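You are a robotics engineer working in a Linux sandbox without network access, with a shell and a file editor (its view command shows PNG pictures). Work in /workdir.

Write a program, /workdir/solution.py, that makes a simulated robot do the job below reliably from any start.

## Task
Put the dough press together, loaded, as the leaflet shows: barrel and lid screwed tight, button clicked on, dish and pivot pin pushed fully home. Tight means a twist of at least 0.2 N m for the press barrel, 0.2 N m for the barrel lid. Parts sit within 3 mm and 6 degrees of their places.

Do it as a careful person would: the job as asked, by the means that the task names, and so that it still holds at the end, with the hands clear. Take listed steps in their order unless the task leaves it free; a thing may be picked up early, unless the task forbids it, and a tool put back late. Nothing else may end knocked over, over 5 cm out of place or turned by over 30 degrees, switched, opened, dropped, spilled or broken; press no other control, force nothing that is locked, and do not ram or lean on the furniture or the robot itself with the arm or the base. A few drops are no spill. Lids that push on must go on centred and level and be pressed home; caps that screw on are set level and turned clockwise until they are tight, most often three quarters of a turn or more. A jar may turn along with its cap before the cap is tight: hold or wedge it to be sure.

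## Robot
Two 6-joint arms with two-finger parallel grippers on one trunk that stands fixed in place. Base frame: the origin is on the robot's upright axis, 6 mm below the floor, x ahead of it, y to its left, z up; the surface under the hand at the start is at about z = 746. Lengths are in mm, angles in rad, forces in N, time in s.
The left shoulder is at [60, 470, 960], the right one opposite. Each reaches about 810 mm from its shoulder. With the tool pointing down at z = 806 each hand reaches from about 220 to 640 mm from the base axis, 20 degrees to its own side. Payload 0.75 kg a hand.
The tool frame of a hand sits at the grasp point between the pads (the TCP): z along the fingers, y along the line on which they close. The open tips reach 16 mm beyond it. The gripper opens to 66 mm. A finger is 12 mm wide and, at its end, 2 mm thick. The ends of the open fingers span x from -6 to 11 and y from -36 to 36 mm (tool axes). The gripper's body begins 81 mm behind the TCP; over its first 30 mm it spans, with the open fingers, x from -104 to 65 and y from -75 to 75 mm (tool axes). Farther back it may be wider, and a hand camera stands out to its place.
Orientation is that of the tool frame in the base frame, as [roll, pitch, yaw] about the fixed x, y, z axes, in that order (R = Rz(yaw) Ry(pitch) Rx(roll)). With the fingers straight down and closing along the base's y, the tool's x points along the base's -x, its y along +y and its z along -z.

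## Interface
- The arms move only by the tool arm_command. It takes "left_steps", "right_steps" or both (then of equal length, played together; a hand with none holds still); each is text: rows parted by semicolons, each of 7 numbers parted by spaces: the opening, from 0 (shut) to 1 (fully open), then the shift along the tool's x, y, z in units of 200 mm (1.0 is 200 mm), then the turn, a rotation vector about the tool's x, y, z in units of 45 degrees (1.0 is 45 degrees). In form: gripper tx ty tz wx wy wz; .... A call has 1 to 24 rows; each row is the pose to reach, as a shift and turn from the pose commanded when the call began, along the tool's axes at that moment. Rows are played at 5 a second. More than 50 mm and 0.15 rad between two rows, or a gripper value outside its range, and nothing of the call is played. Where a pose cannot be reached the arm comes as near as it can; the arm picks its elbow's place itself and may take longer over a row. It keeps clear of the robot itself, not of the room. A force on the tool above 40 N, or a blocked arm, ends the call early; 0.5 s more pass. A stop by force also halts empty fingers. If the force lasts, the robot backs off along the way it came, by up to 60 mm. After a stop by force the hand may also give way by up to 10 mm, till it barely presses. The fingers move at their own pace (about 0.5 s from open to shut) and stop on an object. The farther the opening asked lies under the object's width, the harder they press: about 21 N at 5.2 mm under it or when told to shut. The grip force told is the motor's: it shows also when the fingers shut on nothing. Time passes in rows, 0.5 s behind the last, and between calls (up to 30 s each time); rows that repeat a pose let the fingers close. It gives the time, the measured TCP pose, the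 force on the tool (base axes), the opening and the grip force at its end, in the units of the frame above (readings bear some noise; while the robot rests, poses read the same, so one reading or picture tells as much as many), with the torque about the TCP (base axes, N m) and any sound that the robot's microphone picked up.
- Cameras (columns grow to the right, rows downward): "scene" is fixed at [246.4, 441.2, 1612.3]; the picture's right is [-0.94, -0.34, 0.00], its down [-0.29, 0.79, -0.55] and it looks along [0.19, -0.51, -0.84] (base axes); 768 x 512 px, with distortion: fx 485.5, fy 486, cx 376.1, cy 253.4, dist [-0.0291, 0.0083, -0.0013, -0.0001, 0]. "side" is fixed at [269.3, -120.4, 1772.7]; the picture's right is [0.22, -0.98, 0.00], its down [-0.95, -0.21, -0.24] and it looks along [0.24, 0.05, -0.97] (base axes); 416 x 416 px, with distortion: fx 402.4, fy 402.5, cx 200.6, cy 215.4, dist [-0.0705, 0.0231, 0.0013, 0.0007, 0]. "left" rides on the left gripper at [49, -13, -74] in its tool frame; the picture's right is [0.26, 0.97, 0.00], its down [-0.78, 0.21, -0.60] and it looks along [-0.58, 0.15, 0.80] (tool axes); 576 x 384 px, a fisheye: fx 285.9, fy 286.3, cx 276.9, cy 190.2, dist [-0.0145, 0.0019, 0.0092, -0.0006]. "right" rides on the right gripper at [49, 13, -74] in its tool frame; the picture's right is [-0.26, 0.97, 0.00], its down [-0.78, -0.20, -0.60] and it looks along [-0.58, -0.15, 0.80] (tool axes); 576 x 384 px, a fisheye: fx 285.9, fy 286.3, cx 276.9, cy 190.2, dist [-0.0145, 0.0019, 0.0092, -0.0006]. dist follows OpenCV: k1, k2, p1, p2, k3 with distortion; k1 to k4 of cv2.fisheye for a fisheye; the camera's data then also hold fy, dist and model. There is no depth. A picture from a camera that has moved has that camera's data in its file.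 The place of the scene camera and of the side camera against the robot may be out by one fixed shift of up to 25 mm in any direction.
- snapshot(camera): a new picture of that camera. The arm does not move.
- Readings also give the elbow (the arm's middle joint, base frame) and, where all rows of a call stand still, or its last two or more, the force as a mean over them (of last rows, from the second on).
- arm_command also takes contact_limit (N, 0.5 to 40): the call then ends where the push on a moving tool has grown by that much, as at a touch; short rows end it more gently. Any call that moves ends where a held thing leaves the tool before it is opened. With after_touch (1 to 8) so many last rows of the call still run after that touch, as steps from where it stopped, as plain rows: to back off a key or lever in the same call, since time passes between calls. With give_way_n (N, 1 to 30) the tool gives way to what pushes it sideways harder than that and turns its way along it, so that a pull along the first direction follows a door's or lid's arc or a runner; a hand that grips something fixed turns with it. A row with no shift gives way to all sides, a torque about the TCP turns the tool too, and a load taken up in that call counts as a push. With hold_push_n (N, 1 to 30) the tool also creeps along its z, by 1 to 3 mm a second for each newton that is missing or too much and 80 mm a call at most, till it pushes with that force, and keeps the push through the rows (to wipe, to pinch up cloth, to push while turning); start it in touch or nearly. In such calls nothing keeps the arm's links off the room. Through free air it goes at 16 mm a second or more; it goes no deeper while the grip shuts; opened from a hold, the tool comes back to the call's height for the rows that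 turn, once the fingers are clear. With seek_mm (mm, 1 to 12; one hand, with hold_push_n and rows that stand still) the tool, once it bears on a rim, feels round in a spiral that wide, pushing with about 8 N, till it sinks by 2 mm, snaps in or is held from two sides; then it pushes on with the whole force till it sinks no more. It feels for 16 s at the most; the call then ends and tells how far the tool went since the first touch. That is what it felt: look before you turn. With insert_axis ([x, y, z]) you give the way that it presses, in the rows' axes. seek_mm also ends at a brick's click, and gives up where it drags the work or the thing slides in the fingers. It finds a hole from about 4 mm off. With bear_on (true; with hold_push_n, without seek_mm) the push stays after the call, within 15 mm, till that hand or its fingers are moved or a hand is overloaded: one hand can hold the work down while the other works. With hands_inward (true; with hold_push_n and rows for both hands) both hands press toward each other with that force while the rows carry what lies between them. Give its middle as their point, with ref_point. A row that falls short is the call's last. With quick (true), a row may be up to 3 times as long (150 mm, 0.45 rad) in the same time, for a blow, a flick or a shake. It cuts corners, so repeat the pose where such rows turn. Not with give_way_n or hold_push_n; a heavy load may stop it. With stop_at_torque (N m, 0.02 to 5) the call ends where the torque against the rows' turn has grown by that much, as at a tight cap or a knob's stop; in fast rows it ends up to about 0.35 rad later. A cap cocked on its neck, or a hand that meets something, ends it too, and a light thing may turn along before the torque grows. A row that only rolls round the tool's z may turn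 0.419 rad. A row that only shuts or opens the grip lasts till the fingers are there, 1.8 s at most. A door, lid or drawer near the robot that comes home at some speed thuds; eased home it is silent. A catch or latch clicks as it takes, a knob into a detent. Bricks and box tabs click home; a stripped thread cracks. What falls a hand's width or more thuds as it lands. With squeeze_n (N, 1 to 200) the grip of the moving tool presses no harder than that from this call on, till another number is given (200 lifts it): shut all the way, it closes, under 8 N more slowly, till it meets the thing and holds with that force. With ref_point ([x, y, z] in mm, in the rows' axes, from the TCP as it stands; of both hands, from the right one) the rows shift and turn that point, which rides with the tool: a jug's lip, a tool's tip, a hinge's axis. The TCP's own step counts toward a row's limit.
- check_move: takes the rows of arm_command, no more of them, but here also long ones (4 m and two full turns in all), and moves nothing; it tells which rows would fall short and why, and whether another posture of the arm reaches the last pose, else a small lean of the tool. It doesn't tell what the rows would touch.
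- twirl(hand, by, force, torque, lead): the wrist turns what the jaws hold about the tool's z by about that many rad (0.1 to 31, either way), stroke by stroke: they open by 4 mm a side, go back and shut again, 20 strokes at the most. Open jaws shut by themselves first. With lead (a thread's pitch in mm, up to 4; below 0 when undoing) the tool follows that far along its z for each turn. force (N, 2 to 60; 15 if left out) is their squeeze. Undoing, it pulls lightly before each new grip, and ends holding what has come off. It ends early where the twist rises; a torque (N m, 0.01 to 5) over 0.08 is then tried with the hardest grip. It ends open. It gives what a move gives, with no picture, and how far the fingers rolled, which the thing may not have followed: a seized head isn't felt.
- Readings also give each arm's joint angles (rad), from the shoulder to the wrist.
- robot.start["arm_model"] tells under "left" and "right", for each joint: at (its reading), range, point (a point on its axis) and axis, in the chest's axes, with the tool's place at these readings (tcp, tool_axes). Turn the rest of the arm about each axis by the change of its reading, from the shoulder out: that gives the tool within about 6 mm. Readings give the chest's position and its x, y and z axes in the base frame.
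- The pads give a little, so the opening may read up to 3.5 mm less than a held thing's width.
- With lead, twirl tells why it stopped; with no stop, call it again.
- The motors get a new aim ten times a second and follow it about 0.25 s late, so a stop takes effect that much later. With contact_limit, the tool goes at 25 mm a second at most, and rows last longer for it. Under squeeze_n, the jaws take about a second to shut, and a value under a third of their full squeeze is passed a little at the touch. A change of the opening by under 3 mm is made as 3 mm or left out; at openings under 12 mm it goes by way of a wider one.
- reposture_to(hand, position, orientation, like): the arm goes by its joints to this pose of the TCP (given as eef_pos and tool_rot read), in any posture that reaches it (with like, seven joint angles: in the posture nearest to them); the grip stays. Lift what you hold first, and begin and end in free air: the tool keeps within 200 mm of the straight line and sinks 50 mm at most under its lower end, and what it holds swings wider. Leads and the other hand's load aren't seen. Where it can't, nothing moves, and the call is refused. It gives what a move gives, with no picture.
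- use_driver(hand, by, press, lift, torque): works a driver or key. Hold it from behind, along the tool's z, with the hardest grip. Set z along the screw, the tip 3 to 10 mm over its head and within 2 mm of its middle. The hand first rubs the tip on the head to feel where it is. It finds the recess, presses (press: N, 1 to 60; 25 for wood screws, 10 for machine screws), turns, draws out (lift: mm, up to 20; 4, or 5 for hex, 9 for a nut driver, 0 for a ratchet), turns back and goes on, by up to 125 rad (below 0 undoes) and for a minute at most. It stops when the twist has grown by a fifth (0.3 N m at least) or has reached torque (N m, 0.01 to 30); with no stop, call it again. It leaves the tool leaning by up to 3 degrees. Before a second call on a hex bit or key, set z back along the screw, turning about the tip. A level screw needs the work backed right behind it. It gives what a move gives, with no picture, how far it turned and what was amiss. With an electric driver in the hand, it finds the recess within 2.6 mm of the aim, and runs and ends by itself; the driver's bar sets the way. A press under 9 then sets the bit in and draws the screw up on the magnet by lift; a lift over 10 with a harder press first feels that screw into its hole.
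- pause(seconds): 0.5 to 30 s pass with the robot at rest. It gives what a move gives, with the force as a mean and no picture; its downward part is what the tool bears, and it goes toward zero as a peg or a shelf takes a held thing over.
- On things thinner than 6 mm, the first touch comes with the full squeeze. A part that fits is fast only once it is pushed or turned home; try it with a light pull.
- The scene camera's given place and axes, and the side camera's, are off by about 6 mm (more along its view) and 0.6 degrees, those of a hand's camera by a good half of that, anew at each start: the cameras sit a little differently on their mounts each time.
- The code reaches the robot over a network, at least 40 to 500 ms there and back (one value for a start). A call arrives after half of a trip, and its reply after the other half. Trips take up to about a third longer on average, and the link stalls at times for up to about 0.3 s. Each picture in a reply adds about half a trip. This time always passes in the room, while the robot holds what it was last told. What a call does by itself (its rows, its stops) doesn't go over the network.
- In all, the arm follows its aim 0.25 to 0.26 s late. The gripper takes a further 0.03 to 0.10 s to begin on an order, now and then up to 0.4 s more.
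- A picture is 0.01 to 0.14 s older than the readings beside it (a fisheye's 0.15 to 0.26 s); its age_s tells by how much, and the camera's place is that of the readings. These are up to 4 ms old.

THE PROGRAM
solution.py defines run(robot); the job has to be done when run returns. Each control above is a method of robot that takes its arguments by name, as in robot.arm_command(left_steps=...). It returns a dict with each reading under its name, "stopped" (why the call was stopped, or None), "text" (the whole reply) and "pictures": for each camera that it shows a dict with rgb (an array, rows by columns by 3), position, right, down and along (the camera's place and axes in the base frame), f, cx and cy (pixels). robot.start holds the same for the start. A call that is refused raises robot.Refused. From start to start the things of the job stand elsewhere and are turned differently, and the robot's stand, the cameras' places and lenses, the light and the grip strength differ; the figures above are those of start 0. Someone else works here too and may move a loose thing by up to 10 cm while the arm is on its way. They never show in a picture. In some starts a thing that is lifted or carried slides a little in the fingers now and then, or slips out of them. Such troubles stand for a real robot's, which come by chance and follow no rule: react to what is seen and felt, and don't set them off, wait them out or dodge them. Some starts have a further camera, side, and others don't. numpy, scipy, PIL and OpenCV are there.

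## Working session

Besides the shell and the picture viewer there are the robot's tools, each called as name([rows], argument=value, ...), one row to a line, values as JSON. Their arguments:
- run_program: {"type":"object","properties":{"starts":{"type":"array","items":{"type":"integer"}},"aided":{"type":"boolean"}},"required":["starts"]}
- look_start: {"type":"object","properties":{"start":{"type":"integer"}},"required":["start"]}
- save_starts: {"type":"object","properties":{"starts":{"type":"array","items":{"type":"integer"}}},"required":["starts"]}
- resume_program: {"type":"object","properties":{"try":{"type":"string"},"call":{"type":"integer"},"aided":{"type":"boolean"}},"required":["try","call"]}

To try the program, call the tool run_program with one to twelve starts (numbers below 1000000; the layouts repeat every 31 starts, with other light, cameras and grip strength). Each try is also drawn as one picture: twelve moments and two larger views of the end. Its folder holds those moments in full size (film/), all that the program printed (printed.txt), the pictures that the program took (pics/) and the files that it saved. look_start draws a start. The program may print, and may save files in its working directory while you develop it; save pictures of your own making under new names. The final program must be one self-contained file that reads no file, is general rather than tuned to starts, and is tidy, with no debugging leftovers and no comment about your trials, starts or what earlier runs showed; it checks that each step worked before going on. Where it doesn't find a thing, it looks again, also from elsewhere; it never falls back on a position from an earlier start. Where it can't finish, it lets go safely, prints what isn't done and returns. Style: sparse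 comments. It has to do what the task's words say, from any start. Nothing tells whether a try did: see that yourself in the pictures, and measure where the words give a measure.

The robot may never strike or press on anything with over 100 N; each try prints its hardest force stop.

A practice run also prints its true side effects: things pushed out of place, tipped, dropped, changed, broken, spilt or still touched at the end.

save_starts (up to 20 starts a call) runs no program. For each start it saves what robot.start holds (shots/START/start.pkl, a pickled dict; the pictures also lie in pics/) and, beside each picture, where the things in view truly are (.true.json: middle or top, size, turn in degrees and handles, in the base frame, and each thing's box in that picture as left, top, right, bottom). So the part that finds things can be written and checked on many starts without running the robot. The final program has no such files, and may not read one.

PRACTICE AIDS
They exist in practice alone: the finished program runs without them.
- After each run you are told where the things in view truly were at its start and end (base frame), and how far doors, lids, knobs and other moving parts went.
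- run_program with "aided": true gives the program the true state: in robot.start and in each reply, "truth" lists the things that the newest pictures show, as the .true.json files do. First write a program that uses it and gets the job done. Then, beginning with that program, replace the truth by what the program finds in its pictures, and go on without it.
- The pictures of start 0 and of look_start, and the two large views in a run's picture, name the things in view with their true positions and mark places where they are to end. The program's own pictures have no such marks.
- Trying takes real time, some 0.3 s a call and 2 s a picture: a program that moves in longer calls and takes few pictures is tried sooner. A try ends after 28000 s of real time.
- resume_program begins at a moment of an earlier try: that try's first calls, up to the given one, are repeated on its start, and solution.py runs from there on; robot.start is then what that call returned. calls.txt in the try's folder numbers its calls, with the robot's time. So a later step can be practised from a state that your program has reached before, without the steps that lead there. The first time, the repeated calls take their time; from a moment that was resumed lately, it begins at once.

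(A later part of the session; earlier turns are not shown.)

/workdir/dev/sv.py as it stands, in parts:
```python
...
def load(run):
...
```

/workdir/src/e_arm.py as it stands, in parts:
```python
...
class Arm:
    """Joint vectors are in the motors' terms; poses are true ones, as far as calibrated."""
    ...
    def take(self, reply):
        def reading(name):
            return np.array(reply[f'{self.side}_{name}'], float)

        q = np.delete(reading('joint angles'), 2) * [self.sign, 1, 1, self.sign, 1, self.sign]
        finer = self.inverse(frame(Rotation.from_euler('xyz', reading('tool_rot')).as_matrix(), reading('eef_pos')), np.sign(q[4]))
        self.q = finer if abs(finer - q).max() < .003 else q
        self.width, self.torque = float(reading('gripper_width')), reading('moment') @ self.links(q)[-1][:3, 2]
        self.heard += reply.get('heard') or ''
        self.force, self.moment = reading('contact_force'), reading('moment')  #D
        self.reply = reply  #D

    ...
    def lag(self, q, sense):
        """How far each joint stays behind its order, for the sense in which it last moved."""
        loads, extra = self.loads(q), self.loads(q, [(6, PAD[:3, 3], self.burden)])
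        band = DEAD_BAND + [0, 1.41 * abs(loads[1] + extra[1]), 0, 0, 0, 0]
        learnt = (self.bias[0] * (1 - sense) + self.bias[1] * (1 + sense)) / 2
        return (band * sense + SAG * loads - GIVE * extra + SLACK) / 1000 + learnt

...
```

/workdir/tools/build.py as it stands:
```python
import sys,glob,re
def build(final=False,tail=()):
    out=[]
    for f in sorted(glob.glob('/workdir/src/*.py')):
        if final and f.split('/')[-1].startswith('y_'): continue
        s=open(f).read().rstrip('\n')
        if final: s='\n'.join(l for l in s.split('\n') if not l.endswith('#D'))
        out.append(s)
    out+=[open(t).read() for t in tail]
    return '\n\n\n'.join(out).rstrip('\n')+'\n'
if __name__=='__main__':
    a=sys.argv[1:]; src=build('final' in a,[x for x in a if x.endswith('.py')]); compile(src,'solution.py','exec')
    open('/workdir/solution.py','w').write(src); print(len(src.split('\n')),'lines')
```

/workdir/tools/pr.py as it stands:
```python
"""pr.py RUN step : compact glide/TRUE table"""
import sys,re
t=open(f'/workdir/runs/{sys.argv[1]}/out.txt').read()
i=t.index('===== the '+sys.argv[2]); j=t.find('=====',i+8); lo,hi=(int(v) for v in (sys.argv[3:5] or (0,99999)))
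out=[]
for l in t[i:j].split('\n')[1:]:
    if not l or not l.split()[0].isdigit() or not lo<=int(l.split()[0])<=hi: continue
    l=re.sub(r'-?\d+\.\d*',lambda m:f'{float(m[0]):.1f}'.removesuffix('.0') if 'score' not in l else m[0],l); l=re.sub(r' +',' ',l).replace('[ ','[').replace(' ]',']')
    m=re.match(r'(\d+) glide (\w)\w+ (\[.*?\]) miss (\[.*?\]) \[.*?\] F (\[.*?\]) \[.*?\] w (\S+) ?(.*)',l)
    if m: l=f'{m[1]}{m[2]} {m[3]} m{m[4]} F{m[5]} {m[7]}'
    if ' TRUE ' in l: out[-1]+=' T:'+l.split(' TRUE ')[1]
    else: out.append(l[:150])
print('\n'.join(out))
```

run_program(starts=[0,4,8,9,11,12], aided=true)

```text
start 0: the program ran to its end; ended at 4 s after 3 calls; force stops 0; side effects: none; picture: runs/035_start0/film.png
truly, at the start (base frame, mm): dough press stand middle [558.0, -52.0, 849.0], turned -101.0 degrees; catch dish middle [458.0, 271.0, 755.0], turned -40.0 degrees; noodle die middle [495.0, 123.0, 753.0], turned 66.0 degrees; dough roll middle [599.0, 165.0, 771.0], turned -88.0 degrees; plunger middle [412.0, -390.0, 775.0], turned 133.0 degrees; press lever middle [608.0, -269.0, 757.0], turned -75.0 degrees; pivot pin middle [511.0, -209.0, 760.0], turned -115.0 degrees; press barrel middle [376.0, -3.0, 775.0], turned 116.0 degrees; barrel lid middle [410.0, -108.0, 756.0], turned 169.0 degrees; thrust button middle [627.0, 77.0, 754.0], turned 144.0 degrees; pin cradle middle [508.0, -209.0, 754.0], turned -114.0 degrees; dough saucer middle [599.0, 165.0, 753.0], turned -88.0 degrees
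truly, at the end (base frame, mm): dough press stand middle [558.0, -52.0, 849.0], turned -101.0 degrees; catch dish middle [458.0, 271.0, 755.0], turned -40.0 degrees; noodle die middle [495.0, 123.0, 753.0], turned 66.0 degrees; dough roll middle [599.0, 165.0, 771.0], turned -88.0 degrees; plunger middle [412.0, -390.0, 775.0], turned 133.0 degrees; press lever middle [608.0, -269.0, 757.0], turned -75.0 degrees; pivot pin middle [511.0, -209.0, 760.0], turned -115.0 degrees; press barrel middle [376.0, -3.0, 775.0], turned 116.0 degrees; barrel lid middle [410.0, -108.0, 756.0], turned 169.0 degrees; thrust button middle [627.0, 77.0, 754.0], turned 144.0 degrees; folded teal t-shirt middle [549.0, 467.0, 776.0]; pink tray middle [430.0, -621.0, 761.0], turned -91.0 degrees; folded grey t-shirt middle [543.0, 461.0, 756.0]; pin cradle middle [508.0, -209.0, 754.0], turned -114.0 degrees; blue tiffin tin middle [630.0, -530.0, 767.0], turned -1.0 degrees
FAILED ValueError('operands could not be broadcast together with shapes (7,) (6,) ')

start 4: the program ran to its end; ended at 4 s after 3 calls; force stops 0; side effects: none; picture: runs/035_start4/film.png
truly, at the start (base frame, mm): dough press stand middle [474.0, 119.0, 835.0], turned -156.0 degrees; catch dish middle [423.0, 331.0, 740.0], turned 158.0 degrees; noodle die middle [318.0, 210.0, 739.0], turned 140.0 degrees; dough roll middle [557.0, 281.0, 757.0], turned -96.0 degrees; plunger middle [332.0, -106.0, 760.0], turned 17.0 degrees; press lever middle [610.0, -126.0, 743.0], turned -89.0 degrees; pivot pin middle [327.0, -196.0, 746.0], turned -101.0 degrees; press barrel middle [648.0, 35.0, 761.0], turned -93.0 degrees; barrel lid middle [464.0, -76.0, 741.0], turned 65.0 degrees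; thrust button middle [377.0, -46.0, 740.0], turned 82.0 degrees; pin cradle middle [324.0, -197.0, 740.0], turned -100.0 degrees; dough saucer middle [557.0, 281.0, 738.0], turned -96.0 degrees
truly, at the end (base frame, mm): dough press stand middle [474.0, 119.0, 835.0], turned -156.0 degrees; catch dish middle [423.0, 331.0, 740.0], turned 158.0 degrees; noodle die middle [318.0, 210.0, 739.0], turned 140.0 degrees; dough roll middle [557.0, 281.0, 757.0], turned -96.0 degrees; plunger middle [332.0, -106.0, 760.0], turned 17.0 degrees; press lever middle [610.0, -126.0, 743.0], turned -89.0 degrees; pivot pin middle [327.0, -196.0, 746.0], turned -101.0 degrees; press barrel middle [648.0, 35.0, 761.0], turned -93.0 degrees; barrel lid middle [464.0, -76.0, 741.0], turned 65.0 degrees; thrust button middle [377.0, -46.0, 740.0], turned 82.0 degrees; pink tray middle [339.0, -550.0, 747.0], turned -96.0 degrees; blue tiffin tin middle [547.0, -478.0, 753.0], turned -6.0 degrees; folded teal t-shirt middle [560.0, 522.0, 761.0]; folded grey t-shirt middle [554.0, 517.0, 741.0]; pin cradle middle [324.0, -197.0, 740.0], turned -100.0 degrees; dough saucer middle [557.0, 281.0, 738.0], turned -96.0 degrees
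FAILED ValueError('operands could not be broadcast together with shapes (7,) (6,) ')

start 8: the program ran to its end; ended at 4 s after 3 calls; force stops 0; side effects: none; picture: runs/035_start8/film.png
truly, at the start (base frame, mm): dough press stand middle [545.0, 44.0, 849.0], turned 153.0 degrees; catch dish middle [327.0, 312.0, 754.0], turned 1.0 degrees; noodle die middle [421.0, 277.0, 753.0], turned -79.0 degrees; dough roll middle [529.0, 256.0, 771.0], turned -91.0 degrees; plunger middle [340.0, -2.0, 774.0], turned 77.0 degrees; press lever middle [535.0, -233.0, 757.0], turned -93.0 degrees; pivot pin middle [465.0, -274.0, 760.0], turned -97.0 degrees; press barrel middle [358.0, 126.0, 775.0], turned 34.0 degrees; barrel lid middle [379.0, -239.0, 755.0], turned 7.0 degrees; thrust button middle [421.0, -116.0, 754.0], turned 70.0 degrees; pin cradle middle [463.0, -275.0, 754.0], turned -95.0 degrees; dough saucer middle [529.0, 256.0, 752.0], turned -91.0 degrees
truly, at the end (base frame, mm): dough press stand middle [545.0, 44.0, 849.0], turned 153.0 degrees; catch dish middle [327.0, 312.0, 754.0], turned 1.0 degrees; noodle die middle [421.0, 277.0, 753.0], turned -79.0 degrees; dough roll middle [529.0, 256.0, 771.0], turned -91.0 degrees; plunger middle [340.0, -2.0, 774.0], turned 77.0 degrees; press lever middle [535.0, -233.0, 757.0], turned -93.0 degrees; pivot pin middle [465.0, -274.0, 760.0], turned -97.0 degrees; press barrel middle [358.0, 126.0, 775.0], turned 34.0 degrees; barrel lid middle [379.0, -239.0, 755.0], turned 7.0 degrees; thrust button middle [421.0, -116.0, 754.0], turned 70.0 degrees; pink tray middle [358.0, -576.0, 761.0], turned -96.0 degrees; folded teal t-shirt middle [564.0, 500.0, 775.0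]; pin cradle middle [463.0, -275.0, 754.0], turned -95.0 degrees; blue tiffin tin middle [564.0, -501.0, 767.0], turned -6.0 degrees; folded grey t-shirt middle [558.0, 494.0, 755.0]; dough saucer middle [529.0, 256.0, 752.0], turned -91.0 degrees
FAILED ValueError('operands could not be broadcast together with shapes (7,) (6,) ')

start 9: the program ran to its end; ended at 4 s after 3 calls; force stops 0; side effects: none; picture: runs/035_start9/film.png
truly, at the start (base frame, mm): dough press stand middle [381.0, 22.0, 851.0], turned 172.0 degrees; catch dish middle [409.0, 331.0, 757.0], turned -169.0 degrees; noodle die middle [599.0, 169.0, 755.0], turned 66.0 degrees; dough roll middle [591.0, 318.0, 773.0], turned -84.0 degrees; plunger middle [356.0, 188.0, 777.0], turned -16.0 degrees; press lever middle [595.0, -128.0, 759.0], turned -120.0 degrees; pivot pin middle [478.0, -204.0, 762.0], turned -111.0 degrees; press barrel middle [633.0, 43.0, 777.0], turned 106.0 degrees; barrel lid middle [328.0, -188.0, 758.0], turned -174.0 degrees; thrust button middle [439.0, 185.0, 756.0], turned -92.0 degrees; pin cradle middle [475.0, -204.0, 756.0], turned -110.0 degrees
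truly, at the end (base frame, mm): dough press stand middle [381.0, 22.0, 851.0], turned 172.0 degrees; catch dish middle [409.0, 331.0, 757.0], turned -169.0 degrees; noodle die middle [599.0, 169.0, 755.0], turned 66.0 degrees; dough roll middle [591.0, 318.0, 773.0], turned -84.0 degrees; plunger middle [356.0, 188.0, 777.0], turned -16.0 degrees; press lever middle [595.0, -128.0, 759.0], turned -120.0 degrees; pivot pin middle [478.0, -204.0, 762.0], turned -111.0 degrees; press barrel middle [633.0, 43.0, 777.0], turned 106.0 degrees; barrel lid middle [328.0, -188.0, 758.0], turned -174.0 degrees; thrust button middle [439.0, 185.0, 756.0], turned -92.0 degrees; pink tray middle [408.0, -512.0, 763.0], turned -89.0 degrees; folded teal t-shirt middle [484.0, 580.0, 778.0]; folded grey t-shirt middle [478.0, 574.0, 758.0]; blue tiffin tin middle [604.0, -413.0, 769.0], turned 1.0 degrees; pin cradle middle [475.0, -204.0, 756.0], turned -110.0 degrees; dough saucer middle [591.0, 318.0, 755.0], turned -84.0 degrees
FAILED ValueError('operands could not be broadcast together with shapes (7,) (6,) ')

start 11: the program ran to its end; ended at 4 s after 3 calls; force stops 0; side effects: none; picture: runs/035_start11/film.png
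truly, at the start (base frame, mm): dough press stand middle [460.0, -56.0, 839.0], turned -92.0 degrees; catch dish middle [303.0, 89.0, 745.0], turned 145.0 degrees; noodle die middle [313.0, -71.0, 744.0], turned 74.0 degrees; dough roll middle [455.0, 232.0, 761.0], turned -100.0 degrees; plunger middle [453.0, 95.0, 765.0], turned -19.0 degrees; press lever middle [602.0, -183.0, 748.0], turned -96.0 degrees; pivot pin middle [423.0, -282.0, 750.0], turned -123.0 degrees; press barrel middle [576.0, 101.0, 765.0], turned 127.0 degrees; barrel lid middle [605.0, -357.0, 746.0], turned -80.0 degrees; thrust button middle [271.0, -285.0, 745.0], turned -155.0 degrees; pin cradle middle [420.0, -282.0, 744.0], turned -122.0 degrees; dough saucer middle [455.0, 232.0, 743.0], turned -100.0 degrees; pink tray middle [388.0, -603.0, 751.0], turned -88.0 degrees; blue tiffin tin middle [582.0, -500.0, 757.0], turned 2.0 degrees; leaflet middle [762.0, 47.0, 869.0], turned -94.0 degrees
truly, at the end (base frame, mm): dough press stand middle [460.0, -56.0, 839.0], turned -92.0 degrees; catch dish middle [303.0, 89.0, 745.0], turned 145.0 degrees; noodle die middle [313.0, -71.0, 744.0], turned 74.0 degrees; dough roll middle [455.0, 232.0, 761.0], turned -100.0 degrees; plunger middle [453.0, 95.0, 765.0], turned -19.0 degrees; press lever middle [602.0, -183.0, 748.0], turned -96.0 degrees; pivot pin middle [423.0, -282.0, 750.0], turned -123.0 degrees; press barrel middle [576.0, 101.0, 765.0], turned 127.0 degrees; barrel lid middle [605.0, -357.0, 746.0], turned -80.0 degrees; thrust button middle [271.0, -285.0, 745.0], turned -155.0 degrees; folded teal t-shirt middle [446.0, 491.0, 766.0]; folded grey t-shirt middle [441.0, 484.0, 746.0]; pink tray middle [388.0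, -603.0, 751.0], turned -88.0 degrees; pin cradle middle [420.0, -282.0, 744.0], turned -122.0 degrees; dough saucer middle [455.0, 232.0, 743.0], turned -100.0 degrees; blue tiffin tin middle [582.0, -500.0, 757.0], turned 2.0 degrees
FAILED ValueError('operands could not be broadcast together with shapes (7,) (6,) ')

start 12: the program ran to its end; ended at 4 s after 3 calls; force stops 0; side effects: none; picture: runs/035_start12/film.png
truly, at the start (base frame, mm): dough press stand middle [387.0, 135.0, 837.0], turned -178.0 degrees; catch dish middle [261.0, 389.0, 743.0], turned -77.0 degrees; noodle die middle [262.0, 137.0, 742.0], turned -176.0 degrees; dough roll middle [449.0, 292.0, 759.0], turned -70.0 degrees; plunger middle [236.0, 20.0, 763.0], turned 158.0 degrees; press lever middle [513.0, -140.0, 746.0], turned -88.0 degrees; pivot pin middle [394.0, -117.0, 748.0], turned -112.0 degrees; press barrel middle [306.0, 280.0, 763.0], turned -174.0 degrees; barrel lid middle [418.0, -13.0, 744.0], turned 161.0 degrees; thrust button middle [205.0, -91.0, 743.0], turned 168.0 degrees; dough saucer middle [449.0, 292.0, 741.0], turned -70.0 degrees; pin cradle middle [391.0, -117.0, 742.0], turned -111.0 degrees; leaflet middle [675.0, 182.0, 867.0], turned -102.0 degrees; folded teal t-shirt middle [374.0, 583.0, 764.0]; folded grey t-shirt middle [369.0, 576.0, 744.0]
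truly, at the end (base frame, mm): dough press stand middle [387.0, 135.0, 837.0], turned -178.0 degrees; catch dish middle [261.0, 389.0, 743.0], turned -77.0 degrees; noodle die middle [262.0, 137.0, 742.0], turned -176.0 degrees; dough roll middle [449.0, 292.0, 759.0], turned -70.0 degrees; plunger middle [236.0, 20.0, 763.0], turned 158.0 degrees; press lever middle [513.0, -140.0, 746.0], turned -88.0 degrees; pivot pin middle [394.0, -117.0, 748.0], turned -112.0 degrees; press barrel middle [306.0, 280.0, 763.0], turned -174.0 degrees; barrel lid middle [418.0, -13.0, 744.0], turned 161.0 degrees; thrust button middle [205.0, -91.0, 743.0], turned 168.0 degrees; pink tray middle [320.0, -511.0, 749.0], turned -88.0 degrees; folded teal t-shirt middle [374.0, 583.0, 764.0]; folded grey t-shirt middle [369.0, 576.0, 744.0]; blue tiffin tin middle [514.0, -408.0, 755.0], turned 2.0 degrees; dough saucer middle [449.0, 292.0, 741.0], turned -70.0 degrees; tiffin lid middle [521.0, -568.0, 748.0], turned -88.0 degrees
FAILED ValueError('operands could not be broadcast together with shapes (7,) (6,) ')
```

```bash
cd /workdir && sed -i 's/\[(6, PAD\[:3, 3\], self.burden)\]/[(5, (211, 0, 0), self.burden)]/' src/e_arm.py && cat dev/plan_all.py
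```

```text
import sys; sys.path.insert(0,'/workdir/dev')
from fake import *
import io,traceback
from multiprocessing import Pool
def brief(text):
    out=[]
    for l in text.split('\n'):
        w=l.split()
        if 'ASIDE' in l: out.append('~'+w[2][:3])
        if 'DRAW' in l: out.append('<'+w[2][:3])
        if 'FETCH' in l: out.append('%s(%s%.0f %.1f)'%(w[2][:3],w[3][0],float(w[5]),float(w[9])))
        if 'PLAN' in l: out.append('T' if "('tow'" in w[4:5][0:1]+[''] or (w[4:] and 'tow' in w[4]) else 'S' if w[4:] else '.')
    return ' '.join(out)
def one(n):
    o=io.StringIO(); b=fake(n,o); t=time.time(); t1=t
    try:
        for a in b.arms: a.restart(a.solve(aimed((340,-440*a.sign,1060),0,0)))
        for s in list(STEPS.values())[:1 if os.environ.get('S') else None]:
            s(b)
            if s is place_stand: t1=time.time()
        r='ok'
    except Trouble as e: r=str(e)+' @'+where(e)
    if os.environ.get('V'): print('\n'.join(l for l in o.getvalue().split('\n') if any(k in l for k in ('PLAN','ASIDE','DRAW','FETCH','hand'))))
    print(n,r,'%.0f+%.0fs sim %.0f'%(t1-t,time.time()-t1,CLOCK[0]),np.r_[b.stand[:2,3],deg(heading(b.stand))].round().astype(int),brief(o.getvalue()),flush=True)
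    return None if r=='ok' else top(b,f'{n} {r}')
A=[int(a) for a in sys.argv[1:]] or range(31)
if len(A)==1: I=[one(A[0])]
else:
    with Pool(2) as p: I=p.map(one,A,1)
I=[i for i in I if i is not None]
if I: mont(I[:9],3,'/workdir/v/m.png')
```

```bash
cd /workdir && cat dev/fake.py | cut -c1-220
```

```text
import sys; sys.path.insert(0,'/workdir/tools')
import L
from L import *
CLOCK=[0.]
def _send(self,orders,**o):
    last=self.order
    for q in orders:
        d=untwist(inv(self.links(last)[-1])@self.links(q)[-1]); CLOCK[0]+=.2*max(1,np.ceil(norm(d[:3])/47),np.ceil(norm(d[3:])/.145)); last=q
    CLOCK[0]+=.8
    self.order=orders[-1]; self.q=self.aim; self.moment=np.array([0,0,.5*(not WRONG[0])])
    if self.opening: self.width=self.opening
    elif not self.held:
        p=(self.tool()@PAD)[:3,3][None]; P=B[0].poses([PLUNGER,DOUGH]*(LID in B[0].fitted))
        t=min((t for t in P if t.width),key=lambda t:t.gap(P[t],p)); self.width=t.width if t.gap(P[t],p)<5 else 0
def _restart(self,q): self.q=self.aim=self.order=q
class FF:
    score=1.;count=100
class FV:
    def __init__(s,bench,arm): s.bench,s.arm=bench,arm; CLOCK[0]+=.8; PICS[0]+=1; WRONG[0]&=bench.either_end
    def find(s,shape,pose,*a,**k): f=FF(); f.world=pose; return f
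    def find_press(s,*a,**k): return s.find(0,s.bench.stand)
    def find_held(s,*a,**k): return FF()
B=[None]; PICS=[0]; WRONG=[False]
Arm.send=_send; Arm.restart=_restart; L.View=FV; Calibration.update=lambda *a:True
def fake(n,out=None):
    b=Bench(FakeRobot(n%31)); B[0]=b; CLOCK[0]=0; PICS[0]=0; WRONG[0]=n%2==1
    P=true_poses(truth(n%31)); r=np.random.default_rng(n)
    if LEAFLET not in P: P[LEAFLET]=LEAF[n%31] if n%31 in LEAF else shift(max(place(p,t.points)[:,0].max() for t,p in P.items())+22,P[STAND][1,3],P[STAND][2,3])
    if n>30:
        for _ in range(200):
            S=shift(*r.uniform(-70,70,2))@P[STAND]
            if min(footprint_gap(STAND,S,place(p,t.points)).min() for t,p in P.items() if t is not STAND)>10: P[STAND]=S; break
    b.calibration=Calibration(b.arms,P.pop(STAND)); b.loose=P; b.ground=ground_of(b)
    OUT[:]=[out] if out else []
    return b
LEAF=pickle.load(open('/workdir/dev/leaf.pkl','rb'))
def top(b,label='',sc=.55):
    im=np.full((int(620*sc),int(1000*sc),3),255,np.uint8); f=lambda P:np.c_[(520-P[:,1])*sc,(790-P[:,0])*sc].astype(np.int32)
    g=np.array([(x,y,0) for x in range(170,790,10) for y in range(-480,520,10)])
    for u in f(g[b.ground.gap(g)<0]): cv2.circle(im,tuple(int(v) for v in u),3,(230,230,230),-1)
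    for t,p in b.poses().items():
        P=f(place(p,t.points)); cv2.polylines(im,[cv2.convexHull(P)],True,(0,0,200) if t is STAND else (0,0,0),1); cv2.putText(im,t.name[:3],tuple(int(v) for v in P.mean(0)-[10,0]),0,.35,(200,0,0))
    cv2.polylines(im,[cv2.convexHull(f(place(b.stand,COLUMN.points)))],True,(0,0,200),1)
    for a in b.arms:
        cv2.polylines(im,[f(np.array([T[:3,3] for T in a.links(a.q)]))],False,(0,150,0),1)
    cv2.putText(im,label,(5,12),0,.45,(0,0,0)); return im
```

```bash
cd /workdir && sed -i 's/self.moment=np.array(\[0,0,.5\*(not WRONG\[0\])\])/self.torque=.5*(not WRONG[0])/' dev/fake.py && cat >> dev/fake.py <<'E'
_jab=Arm.jab
def jab(s,by): _jab(s,by); s.heard+='snap'
Arm.jab=jab
E
time python3 dev/plan_all.py 0 9 4 11 2>&1 | cut -c1-250
```

```text
9 ok 3+7s sim 738 [368 -24 -98] S S . dis(l-0 0.1) die(l15 0.2) bar(l45 0.7) ~bar bar(l45 0.7) dou(l-12 0.1) plu(l-12 0.2) lid(r-12 0.2) but(l-22 0.1) lev(r-12 0.1) pin(r-12 0.3)
0 ok 9+6s sim 693 [410  45 -92] S ~die ~bar ~lid S T . dis(l-0 0.1) die(l15 0.2) bar(l45 0.7) dou(l-12 0.1) plu(r30 0.5) ~lid lid(l-32 0.3) but(l-32 0.3) lev(r-32 0.5) pin(r-12 0.2)
4 ok 2+7s sim 661 [ 409   62 -101] S ~lid ~but . dis(l-0 0.0) die(l15 0.2) <bar bar(l-135 0.7) dou(l-0 0.1) plu(l-22 0.2) ~lid lid(l-12 0.1) but(r30 0.6) <lev lev(r-32 0.4) pin(r-12 0.3)
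11 ok 3+7s sim 782 [390 -15 -73] T ~dis ~die ~plu . dis(l-0 0.1) die(r15 0.3) bar(l55 1.1) ~bar bar(l35 0.5) dou(l-12 0.1) plu(l-12 0.2) lid(r15 0.2) but(r-12 0.1) lev(r-22 0.2) pin(r-12 0.2)
real	0m25.582s
user	0m43.865s
sys	0m0.150s
```

```bash
cd /workdir && python3 tools/build.py dev/t_run.py
```

```text
2210 lines
```

run_program(starts=[0,4,8,9,11,12], aided=true)

```text
start 0: the program ran to its end; ended at 483 s after 276 calls; force stops 4, the hardest at 40 N; side effects: press barrel is still touched; picture: runs/036_start0/film.png
truly, at the start (base frame, mm): dough press stand middle [558.0, -52.0, 849.0], turned -101.0 degrees; catch dish middle [458.0, 271.0, 755.0], turned -40.0 degrees; noodle die middle [495.0, 123.0, 753.0], turned 66.0 degrees; dough roll middle [599.0, 165.0, 771.0], turned -88.0 degrees; plunger middle [412.0, -390.0, 775.0], turned 133.0 degrees; press lever middle [608.0, -269.0, 757.0], turned -75.0 degrees; pivot pin middle [511.0, -209.0, 760.0], turned -115.0 degrees; press barrel middle [376.0, -3.0, 775.0], turned 116.0 degrees; barrel lid middle [410.0, -108.0, 756.0], turned 169.0 degrees; thrust button middle [627.0, 77.0, 754.0], turned 144.0 degrees; pin cradle middle [508.0, -209.0, 754.0], turned -114.0 degrees; dough saucer middle [599.0, 165.0, 753.0], turned -88.0 degrees
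truly, at the end (base frame, mm): dough press stand middle [440.0, 25.0, 849.0], turned -71.0 degrees; catch dish middle [417.0, 40.0, 770.0], turned -71.0 degrees; noodle die middle [437.0, 48.0, 818.0], turned 123.0 degrees; dough roll middle [599.0, 165.0, 771.0], turned -88.0 degrees; plunger middle [412.0, -390.0, 775.0], turned 133.0 degrees; press lever middle [608.0, -269.0, 757.0], turned -75.0 degrees; pivot pin middle [511.0, -209.0, 760.0], turned -115.0 degrees; press barrel middle [383.0, 435.0, 959.0], turned -64.0 degrees; barrel lid middle [427.0, -181.0, 756.0], turned 154.0 degrees; thrust button middle [627.0, 77.0, 754.0], turned 144.0 degrees; folded teal t-shirt middle [549.0, 467.0, 776.0]; folded grey t-shirt middle [543.0, 461.0, 756.0]; pink tray middle [430.0, -621.0, 761.0], turned -91.0 degrees; blue tiffin tin middle [630.0, -530.0, 767.0], turned -1.0 degrees; pin cradle middle [508.0, -209.0, 754.0], turned -114.0 degrees; dough saucer middle [599.0, 165.0, 753.0], turned -88.0 degrees
Gave up because the left arm stopped: stopped in row 4 (left hand): the force on the tool passed its limit at 40 N (the readings are from after the stop); the commanded pose is now the measured one. Not done: the barrel, the dough, the plunger, the lid, the button, the lever, the pin.

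start 4: the program ran to its end; ended at 995 s after 563 calls; force stops 0; side effects: press barrel on the floor; picture: runs/036_start4/film.png
truly, at the start (base frame, mm): dough press stand middle [474.0, 119.0, 835.0], turned -156.0 degrees; catch dish middle [423.0, 331.0, 740.0], turned 158.0 degrees; noodle die middle [318.0, 210.0, 739.0], turned 140.0 degrees; dough roll middle [557.0, 281.0, 757.0], turned -96.0 degrees; plunger middle [332.0, -106.0, 760.0], turned 17.0 degrees; press lever middle [610.0, -126.0, 743.0], turned -89.0 degrees; pivot pin middle [327.0, -196.0, 746.0], turned -101.0 degrees; press barrel middle [648.0, 35.0, 761.0], turned -93.0 degrees; barrel lid middle [464.0, -76.0, 741.0], turned 65.0 degrees; thrust button middle [377.0, -46.0, 740.0], turned 82.0 degrees; pin cradle middle [324.0, -197.0, 740.0], turned -100.0 degrees; dough saucer middle [557.0, 281.0, 738.0], turned -96.0 degrees
truly, at the end (base frame, mm): dough press stand middle [391.0, 35.0, 835.0], turned -107.0 degrees; catch dish middle [382.0, 60.0, 755.0], turned 73.0 degrees; noodle die middle [402.0, 55.0, 804.0], turned -107.0 degrees; dough roll middle [557.0, 281.0, 757.0], turned -96.0 degrees; plunger middle [332.0, -106.0, 760.0], turned 17.0 degrees; press lever middle [610.0, -126.0, 743.0], turned -89.0 degrees; pivot pin middle [327.0, -196.0, 746.0], turned -101.0 degrees; press barrel middle [256.0, 469.0, 21.0], turned -83.0 degrees; barrel lid middle [460.0, -123.0, 741.0], turned 65.0 degrees; thrust button middle [401.0, -92.0, 740.0], turned 37.0 degrees; folded teal t-shirt middle [560.0, 522.0, 761.0]; folded grey t-shirt middle [554.0, 517.0, 741.0]; pink tray middle [339.0, -550.0, 747.0], turned -96.0 degrees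; blue tiffin tin middle [547.0, -478.0, 753.0], turned -6.0 degrees; dough saucer middle [557.0, 281.0, 738.0], turned -96.0 degrees; tiffin lid middle [529.0, -637.0, 746.0], turned -96.0 degrees
Gave up because the barrel is not to be seen. Not done: the barrel, the dough, the plunger, the lid, the button, the lever, the pin.

start 8: the program ran to its end; ended at 1662 s after 977 calls; force stops 0; side effects: none; picture: runs/036_start8/film.png
truly, at the start (base frame, mm): dough press stand middle [545.0, 44.0, 849.0], turned 153.0 degrees; catch dish middle [327.0, 312.0, 754.0], turned 1.0 degrees; noodle die middle [421.0, 277.0, 753.0], turned -79.0 degrees; dough roll middle [529.0, 256.0, 771.0], turned -91.0 degrees; plunger middle [340.0, -2.0, 774.0], turned 77.0 degrees; press lever middle [535.0, -233.0, 757.0], turned -93.0 degrees; pivot pin middle [465.0, -274.0, 760.0], turned -97.0 degrees; press barrel middle [358.0, 126.0, 775.0], turned 34.0 degrees; barrel lid middle [379.0, -239.0, 755.0], turned 7.0 degrees; thrust button middle [421.0, -116.0, 754.0], turned 70.0 degrees; pin cradle middle [463.0, -275.0, 754.0], turned -95.0 degrees; dough saucer middle [529.0, 256.0, 752.0], turned -91.0 degrees
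truly, at the end (base frame, mm): dough press stand middle [388.0, 6.0, 849.0], turned -87.0 degrees; catch dish middle [370.0, 27.0, 769.0], turned 93.0 degrees; noodle die middle [391.0, 29.0, 818.0], turned 19.0 degrees; dough roll middle [529.0, 256.0, 771.0], turned -91.0 degrees; plunger middle [456.0, 166.0, 774.0], turned 106.0 degrees; press lever middle [579.0, -270.0, 757.0], turned -60.0 degrees; pivot pin middle [466.0, -274.0, 760.0], turned -98.0 degrees; press barrel middle [391.0, 29.0, 846.0], turned -129.0 degrees; barrel lid middle [379.0, -239.0, 755.0], turned 7.0 degrees; thrust button middle [428.0, -164.0, 754.0], turned 40.0 degrees; pink tray middle [358.0, -576.0, 761.0], turned -96.0 degrees; folded teal t-shirt middle [564.0, 500.0, 775.0]; folded grey t-shirt middle [558.0, 494.0, 755.0]; pin cradle middle [463.0, -275.0, 754.0], turned -95.0 degrees; blue tiffin tin middle [564.0, -501.0, 767.0], turned -6.0 degrees; dough saucer middle [529.0, 256.0, 752.0], turned -91.0 degrees
Gave up because the barrel does not come off the press. Not done: the barrel, the dough, the plunger, the lid, the button, the lever, the pin.

start 9: the program ran to its end; ended at 333 s after 176 calls; force stops 3, the hardest at 40 N; side effects: press barrel is still touched; picture: runs/036_start9/film.png
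truly, at the start (base frame, mm): dough press stand middle [381.0, 22.0, 851.0], turned 172.0 degrees; catch dish middle [409.0, 331.0, 757.0], turned -169.0 degrees; noodle die middle [599.0, 169.0, 755.0], turned 66.0 degrees; dough roll middle [591.0, 318.0, 773.0], turned -84.0 degrees; plunger middle [356.0, 188.0, 777.0], turned -16.0 degrees; press lever middle [595.0, -128.0, 759.0], turned -120.0 degrees; pivot pin middle [478.0, -204.0, 762.0], turned -111.0 degrees; press barrel middle [633.0, 43.0, 777.0], turned 106.0 degrees; barrel lid middle [328.0, -188.0, 758.0], turned -174.0 degrees; thrust button middle [439.0, 185.0, 756.0], turned -92.0 degrees; pin cradle middle [475.0, -204.0, 756.0], turned -110.0 degrees
truly, at the end (base frame, mm): dough press stand middle [361.0, -46.0, 851.0], turned -101.0 degrees; catch dish middle [349.0, -22.0, 772.0], turned -101.0 degrees; noodle die middle [370.0, -25.0, 820.0], turned 50.0 degrees; dough roll middle [591.0, 318.0, 773.0], turned -84.0 degrees; plunger middle [356.0, 188.0, 777.0], turned -16.0 degrees; press lever middle [595.0, -128.0, 759.0], turned -120.0 degrees; pivot pin middle [478.0, -204.0, 762.0], turned -112.0 degrees; press barrel middle [380.0, 446.0, 961.0], turned 25.0 degrees; barrel lid middle [328.0, -188.0, 758.0], turned -174.0 degrees; thrust button middle [439.0, 185.0, 756.0], turned -92.0 degrees; pink tray middle [408.0, -512.0, 763.0], turned -89.0 degrees; folded teal t-shirt middle [484.0, 580.0, 778.0]; folded grey t-shirt middle [478.0, 574.0, 758.0]; blue tiffin tin middle [604.0, -413.0, 769.0], turned 1.0 degrees; pin cradle middle [475.0, -204.0, 756.0], turned -110.0 degrees; dough saucer middle [591.0, 318.0, 755.0], turned -84.0 degrees
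Gave up because the left arm stopped: stopped in row 4 (left hand): the force on the tool passed its limit at 40 N (the readings are from after the stop); the commanded pose is now the measured one. Not done: the barrel, the dough, the plunger, the lid, the button, the lever, the pin.

start 11: the program ran to its end; ended at 1477 s after 828 calls; force stops 0; side effects: none; picture: runs/036_start11/film.png
truly, at the start (base frame, mm): dough press stand middle [460.0, -56.0, 839.0], turned -92.0 degrees; catch dish middle [303.0, 89.0, 745.0], turned 145.0 degrees; noodle die middle [313.0, -71.0, 744.0], turned 74.0 degrees; dough roll middle [455.0, 232.0, 761.0], turned -100.0 degrees; plunger middle [453.0, 95.0, 765.0], turned -19.0 degrees; press lever middle [602.0, -183.0, 748.0], turned -96.0 degrees; pivot pin middle [423.0, -282.0, 750.0], turned -123.0 degrees; press barrel middle [576.0, 101.0, 765.0], turned 127.0 degrees; barrel lid middle [605.0, -357.0, 746.0], turned -80.0 degrees; thrust button middle [271.0, -285.0, 745.0], turned -155.0 degrees; pin cradle middle [420.0, -282.0, 744.0], turned -122.0 degrees; dough saucer middle [455.0, 232.0, 743.0], turned -100.0 degrees; pink tray middle [388.0, -603.0, 751.0], turned -88.0 degrees; blue tiffin tin middle [582.0, -500.0, 757.0], turned 2.0 degrees; leaflet middle [762.0, 47.0, 869.0], turned -94.0 degrees
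truly, at the end (base frame, mm): dough press stand middle [395.0, -36.0, 839.0], turned -72.0 degrees; catch dish middle [372.0, -19.0, 760.0], turned -72.0 degrees; noodle die middle [394.0, -13.0, 809.0], turned -177.0 degrees; dough roll middle [455.0, 232.0, 761.0], turned -100.0 degrees; plunger middle [459.0, 122.0, 765.0], turned -4.0 degrees; press lever middle [602.0, -183.0, 748.0], turned -96.0 degrees; pivot pin middle [423.0, -282.0, 750.0], turned -123.0 degrees; press barrel middle [393.0, -13.0, 837.0], turned 56.0 degrees; barrel lid middle [605.0, -357.0, 746.0], turned -80.0 degrees; thrust button middle [271.0, -285.0, 745.0], turned -155.0 degrees; folded teal t-shirt middle [446.0, 491.0, 766.0]; folded grey t-shirt middle [441.0, 484.0, 746.0]; pin cradle middle [420.0, -282.0, 744.0], turned -122.0 degrees; pink tray middle [388.0, -603.0, 751.0], turned -88.0 degrees; blue tiffin tin middle [582.0, -500.0, 757.0], turned 2.0 degrees; dough saucer middle [455.0, 232.0, 743.0], turned -100.0 degrees
Gave up because the barrel does not come off the press. Not done: the barrel, the dough, the plunger, the lid, the button, the lever, the pin.

start 12: the program ran to its end; ended at 1598 s after 867 calls; force stops 0; side effects: none; picture: runs/036_start12/film.png
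truly, at the start (base frame, mm): dough press stand middle [387.0, 135.0, 837.0], turned -178.0 degrees; catch dish middle [261.0, 389.0, 743.0], turned -77.0 degrees; noodle die middle [262.0, 137.0, 742.0], turned -176.0 degrees; dough roll middle [449.0, 292.0, 759.0], turned -70.0 degrees; plunger middle [236.0, 20.0, 763.0], turned 158.0 degrees; press lever middle [513.0, -140.0, 746.0], turned -88.0 degrees; pivot pin middle [394.0, -117.0, 748.0], turned -112.0 degrees; press barrel middle [306.0, 280.0, 763.0], turned -174.0 degrees; barrel lid middle [418.0, -13.0, 744.0], turned 161.0 degrees; thrust button middle [205.0, -91.0, 743.0], turned 168.0 degrees; dough saucer middle [449.0, 292.0, 741.0], turned -70.0 degrees; pin cradle middle [391.0, -117.0, 742.0], turned -111.0 degrees; leaflet middle [675.0, 182.0, 867.0], turned -102.0 degrees; folded teal t-shirt middle [374.0, 583.0, 764.0]; folded grey t-shirt middle [369.0, 576.0, 744.0]
truly, at the end (base frame, mm): dough press stand middle [390.0, 62.0, 837.0], turned -117.0 degrees; catch dish middle [385.0, 89.0, 758.0], turned -117.0 degrees; noodle die middle [404.0, 81.0, 807.0], turned -133.0 degrees; dough roll middle [449.0, 292.0, 759.0], turned -70.0 degrees; plunger middle [236.0, 20.0, 763.0], turned 158.0 degrees; press lever middle [513.0, -140.0, 746.0], turned -88.0 degrees; pivot pin middle [394.0, -117.0, 748.0], turned -112.0 degrees; press barrel middle [405.0, 80.0, 835.0], turned 98.0 degrees; barrel lid middle [293.0, -78.0, 744.0], turned 147.0 degrees; thrust button middle [205.0, -91.0, 743.0], turned 168.0 degrees; pink tray middle [320.0, -511.0, 749.0], turned -88.0 degrees; folded teal t-shirt middle [374.0, 583.0, 764.0]; blue tiffin tin middle [514.0, -408.0, 755.0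], turned 2.0 degrees; folded grey t-shirt middle [369.0, 576.0, 744.0]; dough saucer middle [449.0, 292.0, 741.0], turned -70.0 degrees; tiffin lid middle [521.0, -568.0, 748.0], turned -88.0 degrees
Gave up because the barrel does not come off the press. Not done: the barrel, the dough, the plunger, the lid, the button, the lever, the pin.
```

```bash
cd /workdir && for s in 0 4 8 9 11 12; do echo "== $s"; grep -E "TROUBLE|TIGHTEN|SEEN barrel" runs/036_start$s/out.txt | sed -E "s/ +/ /g; s/stopped: stopped in row [0-9]+ \(\w+ hand\)://; s/\(the readings.*'\)//; s/TROUBLE //; s/screw_barrel_on>//" | cut -c1-130 | head -7; done
```

```text
== 0
57 Stopped('the left arm  the held thing left the tool; the commanded pose is now the measured one') place_stand>set_aside>pick>gl
258 Stopped('the left arm  the force on the tool passed its limit at 40 N  lower>fetch>pick>glide>follow>send
259 Stopped('the left arm  the arm was blocked; the commanded pose is now the measured one') back_off>glide>follow>send
260 Stopped('the left arm  the arm was blocked; the commanded pose is now the measured one') back_off>glide>follow>send
264 Stopped('the left arm  the force on the tool passed its limit at 40 N  back_off>set_down>travel>follow>send
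267 Stopped('the left arm  the force on the tool passed its limit at 40 N  back_off>set_down>travel>follow>send
270 Stopped('the left arm  the force on the tool passed its limit at 40 N  back_off>set_down>travel>follow>send
== 4
145 Trouble('the die is not where it was') seat_die>lower>fetch>pick>take_hold
238 SEEN barrel [-0.14 -1.14 -0.11] [-0.38 0.13 0. ] 0.99
302 Stopped('the left arm  the held thing left the tool; the commanded pose is now the measured one') lower>fetch>pick>glide>follo
351 Stopped('the left arm  the held thing left the tool; the commanded pose is now the measured one') lower>line_up>travel>follow>
405 Trouble('the barrel is not to be seen') take_stock>look_around>locate
457 Trouble('the barrel is not to be seen') take_stock>look_around>locate
510 Trouble('the barrel is not to be seen') take_stock>look_around>locate
== 8
293 SEEN barrel [-0.59 -1.3 -0.3 ] [-0.17 0.02 -0. ] 0.90
320 TIGHTEN [-0.1 -0.13 -0.13 -0.09 -0.06 -0.08 -0.15 -0.1 -0.06 -0.05] 56.60
343 TIGHTEN [-0.04 -0.05 -0.08 -0.03 -0.05 0. -0.04 0.02 -0.04 -0.02] 56.90
406 SEEN barrel [-0.06 -1.13 5.93] [0.14 0.09 0. ] 0.91
470 TIGHTEN [-0.14 -0.19 -0.27 -0.25 -0.24 -0.29 -0.34 -0.35 -0.39 -0.39] 56.90
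476 Trouble('the grip missed the barrel') screw
515 SEEN barrel [-0.06 -1.19 0.07] [-0.46 -0.01 0. ] 0.95
== 9
160 Stopped('the left arm  the force on the tool passed its limit at 40 N  lower>fetch>pick>glide>follow>send
161 Stopped('the left arm  the arm was blocked; the commanded pose is now the measured one') back_off>glide>follow>send
162 Stopped('the left arm  the arm was blocked; the commanded pose is now the measured one') back_off>glide>follow>send
163 Stopped('the left arm  the arm was blocked; the commanded pose is now the measured one') back_off>glide>follow>send
167 Stopped('the left arm  the arm was blocked; the commanded pose is now the measured one') back_off>set_down>travel>follow>send
170 Stopped('the left arm  the force on the tool passed its limit at 40 N  back_off>set_down>travel>follow>send
== 11
204 SEEN barrel [-0.15 -0.6 5.65] [ 0.22 -0.03 0. ] 0.93
266 TIGHTEN [-0.1 -0.04 -0.05 -0.06 -0.11 -0.09 -0.08 -0.09 -0.08 -0.04] 56.60
286 TIGHTEN [-0.08 -0.29 -0.27 -0.38 -0.4 -0.38 -0.39 -0.38 -0.42 -0.35] 56.20
303 TIGHTEN [ 0.02 -0.51 -0.82 -0.87 -0.74 -0.69 -0.27 -0.32 -0.37 -0.43] 55.20
320 TIGHTEN [-0.11 -0.5 -0.85 -0.84 -0.82 -0.75 -0.23 -0.29 -0.37 -0.4 ] 55.40
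337 TIGHTEN [ 0.07 -0.52 -0.78 -0.78 -0.73 -0.68 -0.28 -0.31 -0.39 -0.4 ] 55.00
354 TIGHTEN [-0.01 -0.52 -0.84 -0.76 -0.68 -0.25 -0.33 -0.36 -0.4 -0.51] 54.90
== 12
213 SEEN barrel [-0.84 -1.1 -0.71] [-0.1 0.05 -0. ] 0.86
253 TIGHTEN [-0.09 -0.17 -0.17 -0.11 -0.02 -0.1 -0.21 -0.08 -0.2 -0.15] 56.20
302 SEEN barrel [-0.63 -1.47 5.68] [ 0.03 -0.06 0. ] 0.86
347 TIGHTEN [-0.08 -0.05 -0.05 -0.03 -0.06 -0.05 -0.34 -0.67 -0.93 -1.03] 57.00
353 Trouble('the grip missed the barrel') screw
393 SEEN barrel [-0.52 -1.17 1.79] [-0.03 0.06 0. ] 0.89
421 TIGHTEN [-0.13 -0.34 -0.34 -0.36 -0.39 -0.41 -0.37 -0.44 -0.42 -0.69] 57.00
```

```bash
cd /workdir && sed -i "s/float(reading('gripper_width')), reading('moment') @/float(reading('gripper_width')), -reading('moment') @/" src/e_arm.py; python3 tools/pr.py 036_start9 barrel 150 160 | cut -c1-140; python3 - <<'E'
import pickle,numpy as np
np.set_printoptions(precision=1,suppress=True,linewidth=200)
for s in (9,0):
    log=[l for l in pickle.load(open(f'/workdir/runs/036_start{s}/log.pkl','rb')) if l[0]=='move']
    i=[i for i,l in enumerate(log) if l[5]['stopped'] and '40 N' in l[5]['stopped']][0]
    for l in log[i-2:i+5]:
        r=l[5]; h=l[1]
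        print(s,h[0],len(l[3]),'first',(l[3][0]-l[2])*1000,'dq',(l[4]-l[2])*1000,r[h+'_eef_pos'],r[h+'_contact_force'],r[h+'_moment'],(r['stopped'] or '')[11:18])
E
```

```text
153 FETCH barrel left tilt 45 cost 3.2 seat 0.7 0.1
154 travel left [616.4 40.2 827.7] q [-0.6 1 0.9 -0.6 0.6 1.3] vias 1 miss [1.7 1 0.1] w 65.3 
155 fit ['barrel'] score 0.84 n 151 moved [-1.47 3.97 1.04] [0.22 0.06 -0.65]
156l [616.5 44.8 822.9] m[1.5 -0.7 -0] F[0.8 -1.2 2.5] 
157l [624.3 46.9 793] m[-0.6 0.1 1.6] F[-11.2 6.8 2.9] 
158l [626.3 47.4 785.2] m[-0.3 0.6 -0.5] F[-12.8 6.7 3.8] 
159 grip left 0 56.5 28 
160 STOP stopped in row 6 (left hand): the force on the tool passed its limit at 40 N (the readings are from after the stop); the commanded 
160 TROUBLE Stopped('the left arm stopped: stopped in row 6 (left hand): the force on the tool passed its limit at 40 N (the readings are fr
9 l 4 first [  4.4   4.1 -26.  -13.6  -1.7   8.1] dq [  5.  31. -30.  -6.   8.   5.] [620.4, 49.0, 780.3] [-12.8, 6.7, 3.8] [0.04, -0.15, 0.06] 
9 l 5 first [  2.5  -6.3 -15.5 -16.4  -1.9  11.7] dq [  0.9   1.9  -2.  -11.8  -1.4  12.9] [621.2, 48.8, 780.4] [-6.7, 4.5, 3.2] [0.03, 0.21, -0.16] 
9 l 6 first [ -3.9 -94.9  24.1   0.8  -1.8 -13.1] dq [ -7.9 -55.9  93.   27.8   3.4 -36.9] [606.3, 54.2, 781.1] [4.4, -3.8, -2.0] [0.13, 0.15, -0.13] row 6 (
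9 l 10 first [ -1.4 -37.5  -0.2  -0.6  -0.9  -5.4] dq [-11.   -3.7 -25.4  26.   -0.5 -47.2] [608.2, 46.7, 791.1] [4.3, -4.0, -2.1] [0.13, 0.15, -0.11] row 10 
9 l 8 first [ -0.8 -38.3   1.2  -1.7  -1.   -2.8] dq [ 0.7 -3.8  5.5  9.5  6.6 -9.7] [606.9, 48.4, 790.4] [6.0, -3.0, -1.7] [0.18, 0.15, -0.15] row 8 (
9 l 8 first [ -0.8 -38.    0.8  -2.4  -1.5  -2. ] dq [ -2.9  -3.2  -7.    4.8  -3.9 -13.1] [608.5, 46.0, 795.4] [1.2, -1.4, -1.2] [0.03, -0.14, 0.09] row 8 (
9 l 7 first [ -0.6 -38.4   1.4  -2.8  -3.6   3.5] dq [-0.6 -0.2  9.9 10.9 -0.5  1.2] [606.5, 48.0, 791.0] [20.1, -11.9, -17.8] [0.09, 0.04, -0.04] 
0 l 3 first [  0.3  -0.5 -18.1 -21.1  -8.1  17.3] dq [  0.   17.   -8.4 -28.2  -6.5  30.4] [346.3, -162.8, 791.5] [-6.6, 10.2, 3.8] [0.12, 0.15, -0.16] 
0 l 5 first [  0.1  -9.2 -12.3  -5.5  -4.9   0.3] dq [  1.    2.4  -1.5 -10.3  -2.    8.7] [346.8, -163.3, 791.3] [-3.7, 7.2, 3.2] [0.1, 0.0, 0.05] 
0 l 6 first [  0.1 -85.8   0.3   9.7  10.2 -20.3] dq [ -0.  -22.5  18.9  53.5  44.3 -67.1] [341.2, -155.7, 792.7] [2.0, -2.9, -1.6] [0.16, 0.12, -0.18] row 6 (
0 l 10 first [ -1.8 -36.7 -11.5  -0.9   1.   -3.6] dq [ -5.9  -2.6 -49.   50.4  16.2 -61.7] [344.3, -163.8, 809.2] [-1.4, 2.5, -1.4] [0.01, -0.12, 0.06] row 10 
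0 l 7 first [ -1.4 -38.2  -1.   -4.   -0.    0.4] dq [ -0.7  -2.2   9.8 -12.4   0.1  15.3] [342.2, -162.8, 807.3] [-0.3, 1.0, -1.7] [-0.02, -0.15, 0.05] row 7 (
0 l 7 first [  0.4 -37.9  -2.   -2.8   0.    1.2] dq [  1.   -1.2  -0.8  15.7  11.  -24.2] [342.0, -161.1, 806.9] [10.0, -17.1, -17.2] [-0.11, -0.07, 0.12] 
0 r 2 first [ -3.5 -25.2   1.5  -5.9  -2.5   6.7] dq [-0.7 -6.   1.6 -7.6 -1.7  6.5] [375.3, -439.6, 977.1] [3.5, 0.2, -3.9] [0.05, -0.22, -0.02] 
```

```bash
cd /workdir && python3 tools/pr.py 036_start4 barrel 180 352 | grep -E "FETCH|DRAW|ASIDE|held|STOP|grip left 0|fit \['barrel" | grep -v "^2[4-6]" | cut -c1-150 | tail -22
```

```text
341 fit ['barrel'] score 0.88 n 157 moved [-0.31 -0.85 -1.55] [-0.01 -0.24 -0.78]
341 fit ['barrel'] score 0.28 n 52 moved [-2.95 -0.64 -0.52] [0.07 0.05 -0.]
341 fit ['barrel'] score 0.29 n 51 moved [-0.67 3.07 -0.7] [-0.29 0.04 0.]
341 fit ['barrel'] score 0.14 n 35 moved [1.38 0.09 0.92] [-0.01 0.01 0.]
341 fit ['barrel'] score 0.25 n 44 moved [-5.96 -0.21 0.1] [0. 0. 0.51]
341 fit ['barrel'] score 0.09 n 16 moved [-0.76 -1.34 -1.77] [0.01 0.04 -2.35]
341 fit ['barrel'] score 0.26 n 39 moved [0.54 -0.56 0.38] [-0. -0.02 -3.52]
341 fit ['barrel'] score 0.15 n 31 moved [13.96 4.48 0.47] [0.02 -0.04 -0.]
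341 fit ['barrel'] score 0.15 n 36 moved [-1.25 0.23 -0.15] [0.03 -0.02 0.]
341 fit ['barrel'] score 0.14 n 35 moved [1.74 -1.43 0.74] [-0. 0.01 0.]
341 fit ['barrel'] score 0.38 n 58 moved [2.86 2.74 0.19] [0.03 -0.01 -14.34]
341 fit ['barrel'] score 0.18 n 37 moved [0.4 0.31 0.63] [-0.02 0.01 0.75]
341 fit ['barrel'] score 0.22 n 41 moved [1.61 0.33 1.71] [-0.03 0.02 4.15]
341 fit ['barrel'] score 0.20 n 36 moved [2.64 7.69 1.01] [-0. 0.01 -0.]
341 fit ['barrel'] score 0.06 n 22 moved [0.35 0.47 0.83] [-0.01 -0. 0.]
341 fit ['barrel'] score 0.12 n 22 moved [-0.15 -0.16 0.08] [0.02 -0.02 -0.]
341 FETCH barrel left tilt 45 cost 2.5 seat 0.7 0
344 fit ['barrel'] score 0.91 n 149 moved [-0.53 1.49 -1.73] [0.01 0.17 0.58]
348 grip left 0 57 23.3 
350 held barrel score 0.88 0.61 n 291 moved [0.29 0.02 2.58] [0.28 -0.29 0.29] wide 0.89 0.61 [0.29 0.02 2.58] [0.28 -0.29 0.31]
351 STOP heard: thud stopped in row 9 (left hand): the held thing left the tool; the commanded pose is now the measured one
351 TROUBLE Stopped('the left arm stopped: stopped in row 9 (left hand): the held thing left the tool; the commanded pose is now the measured one') sc
```

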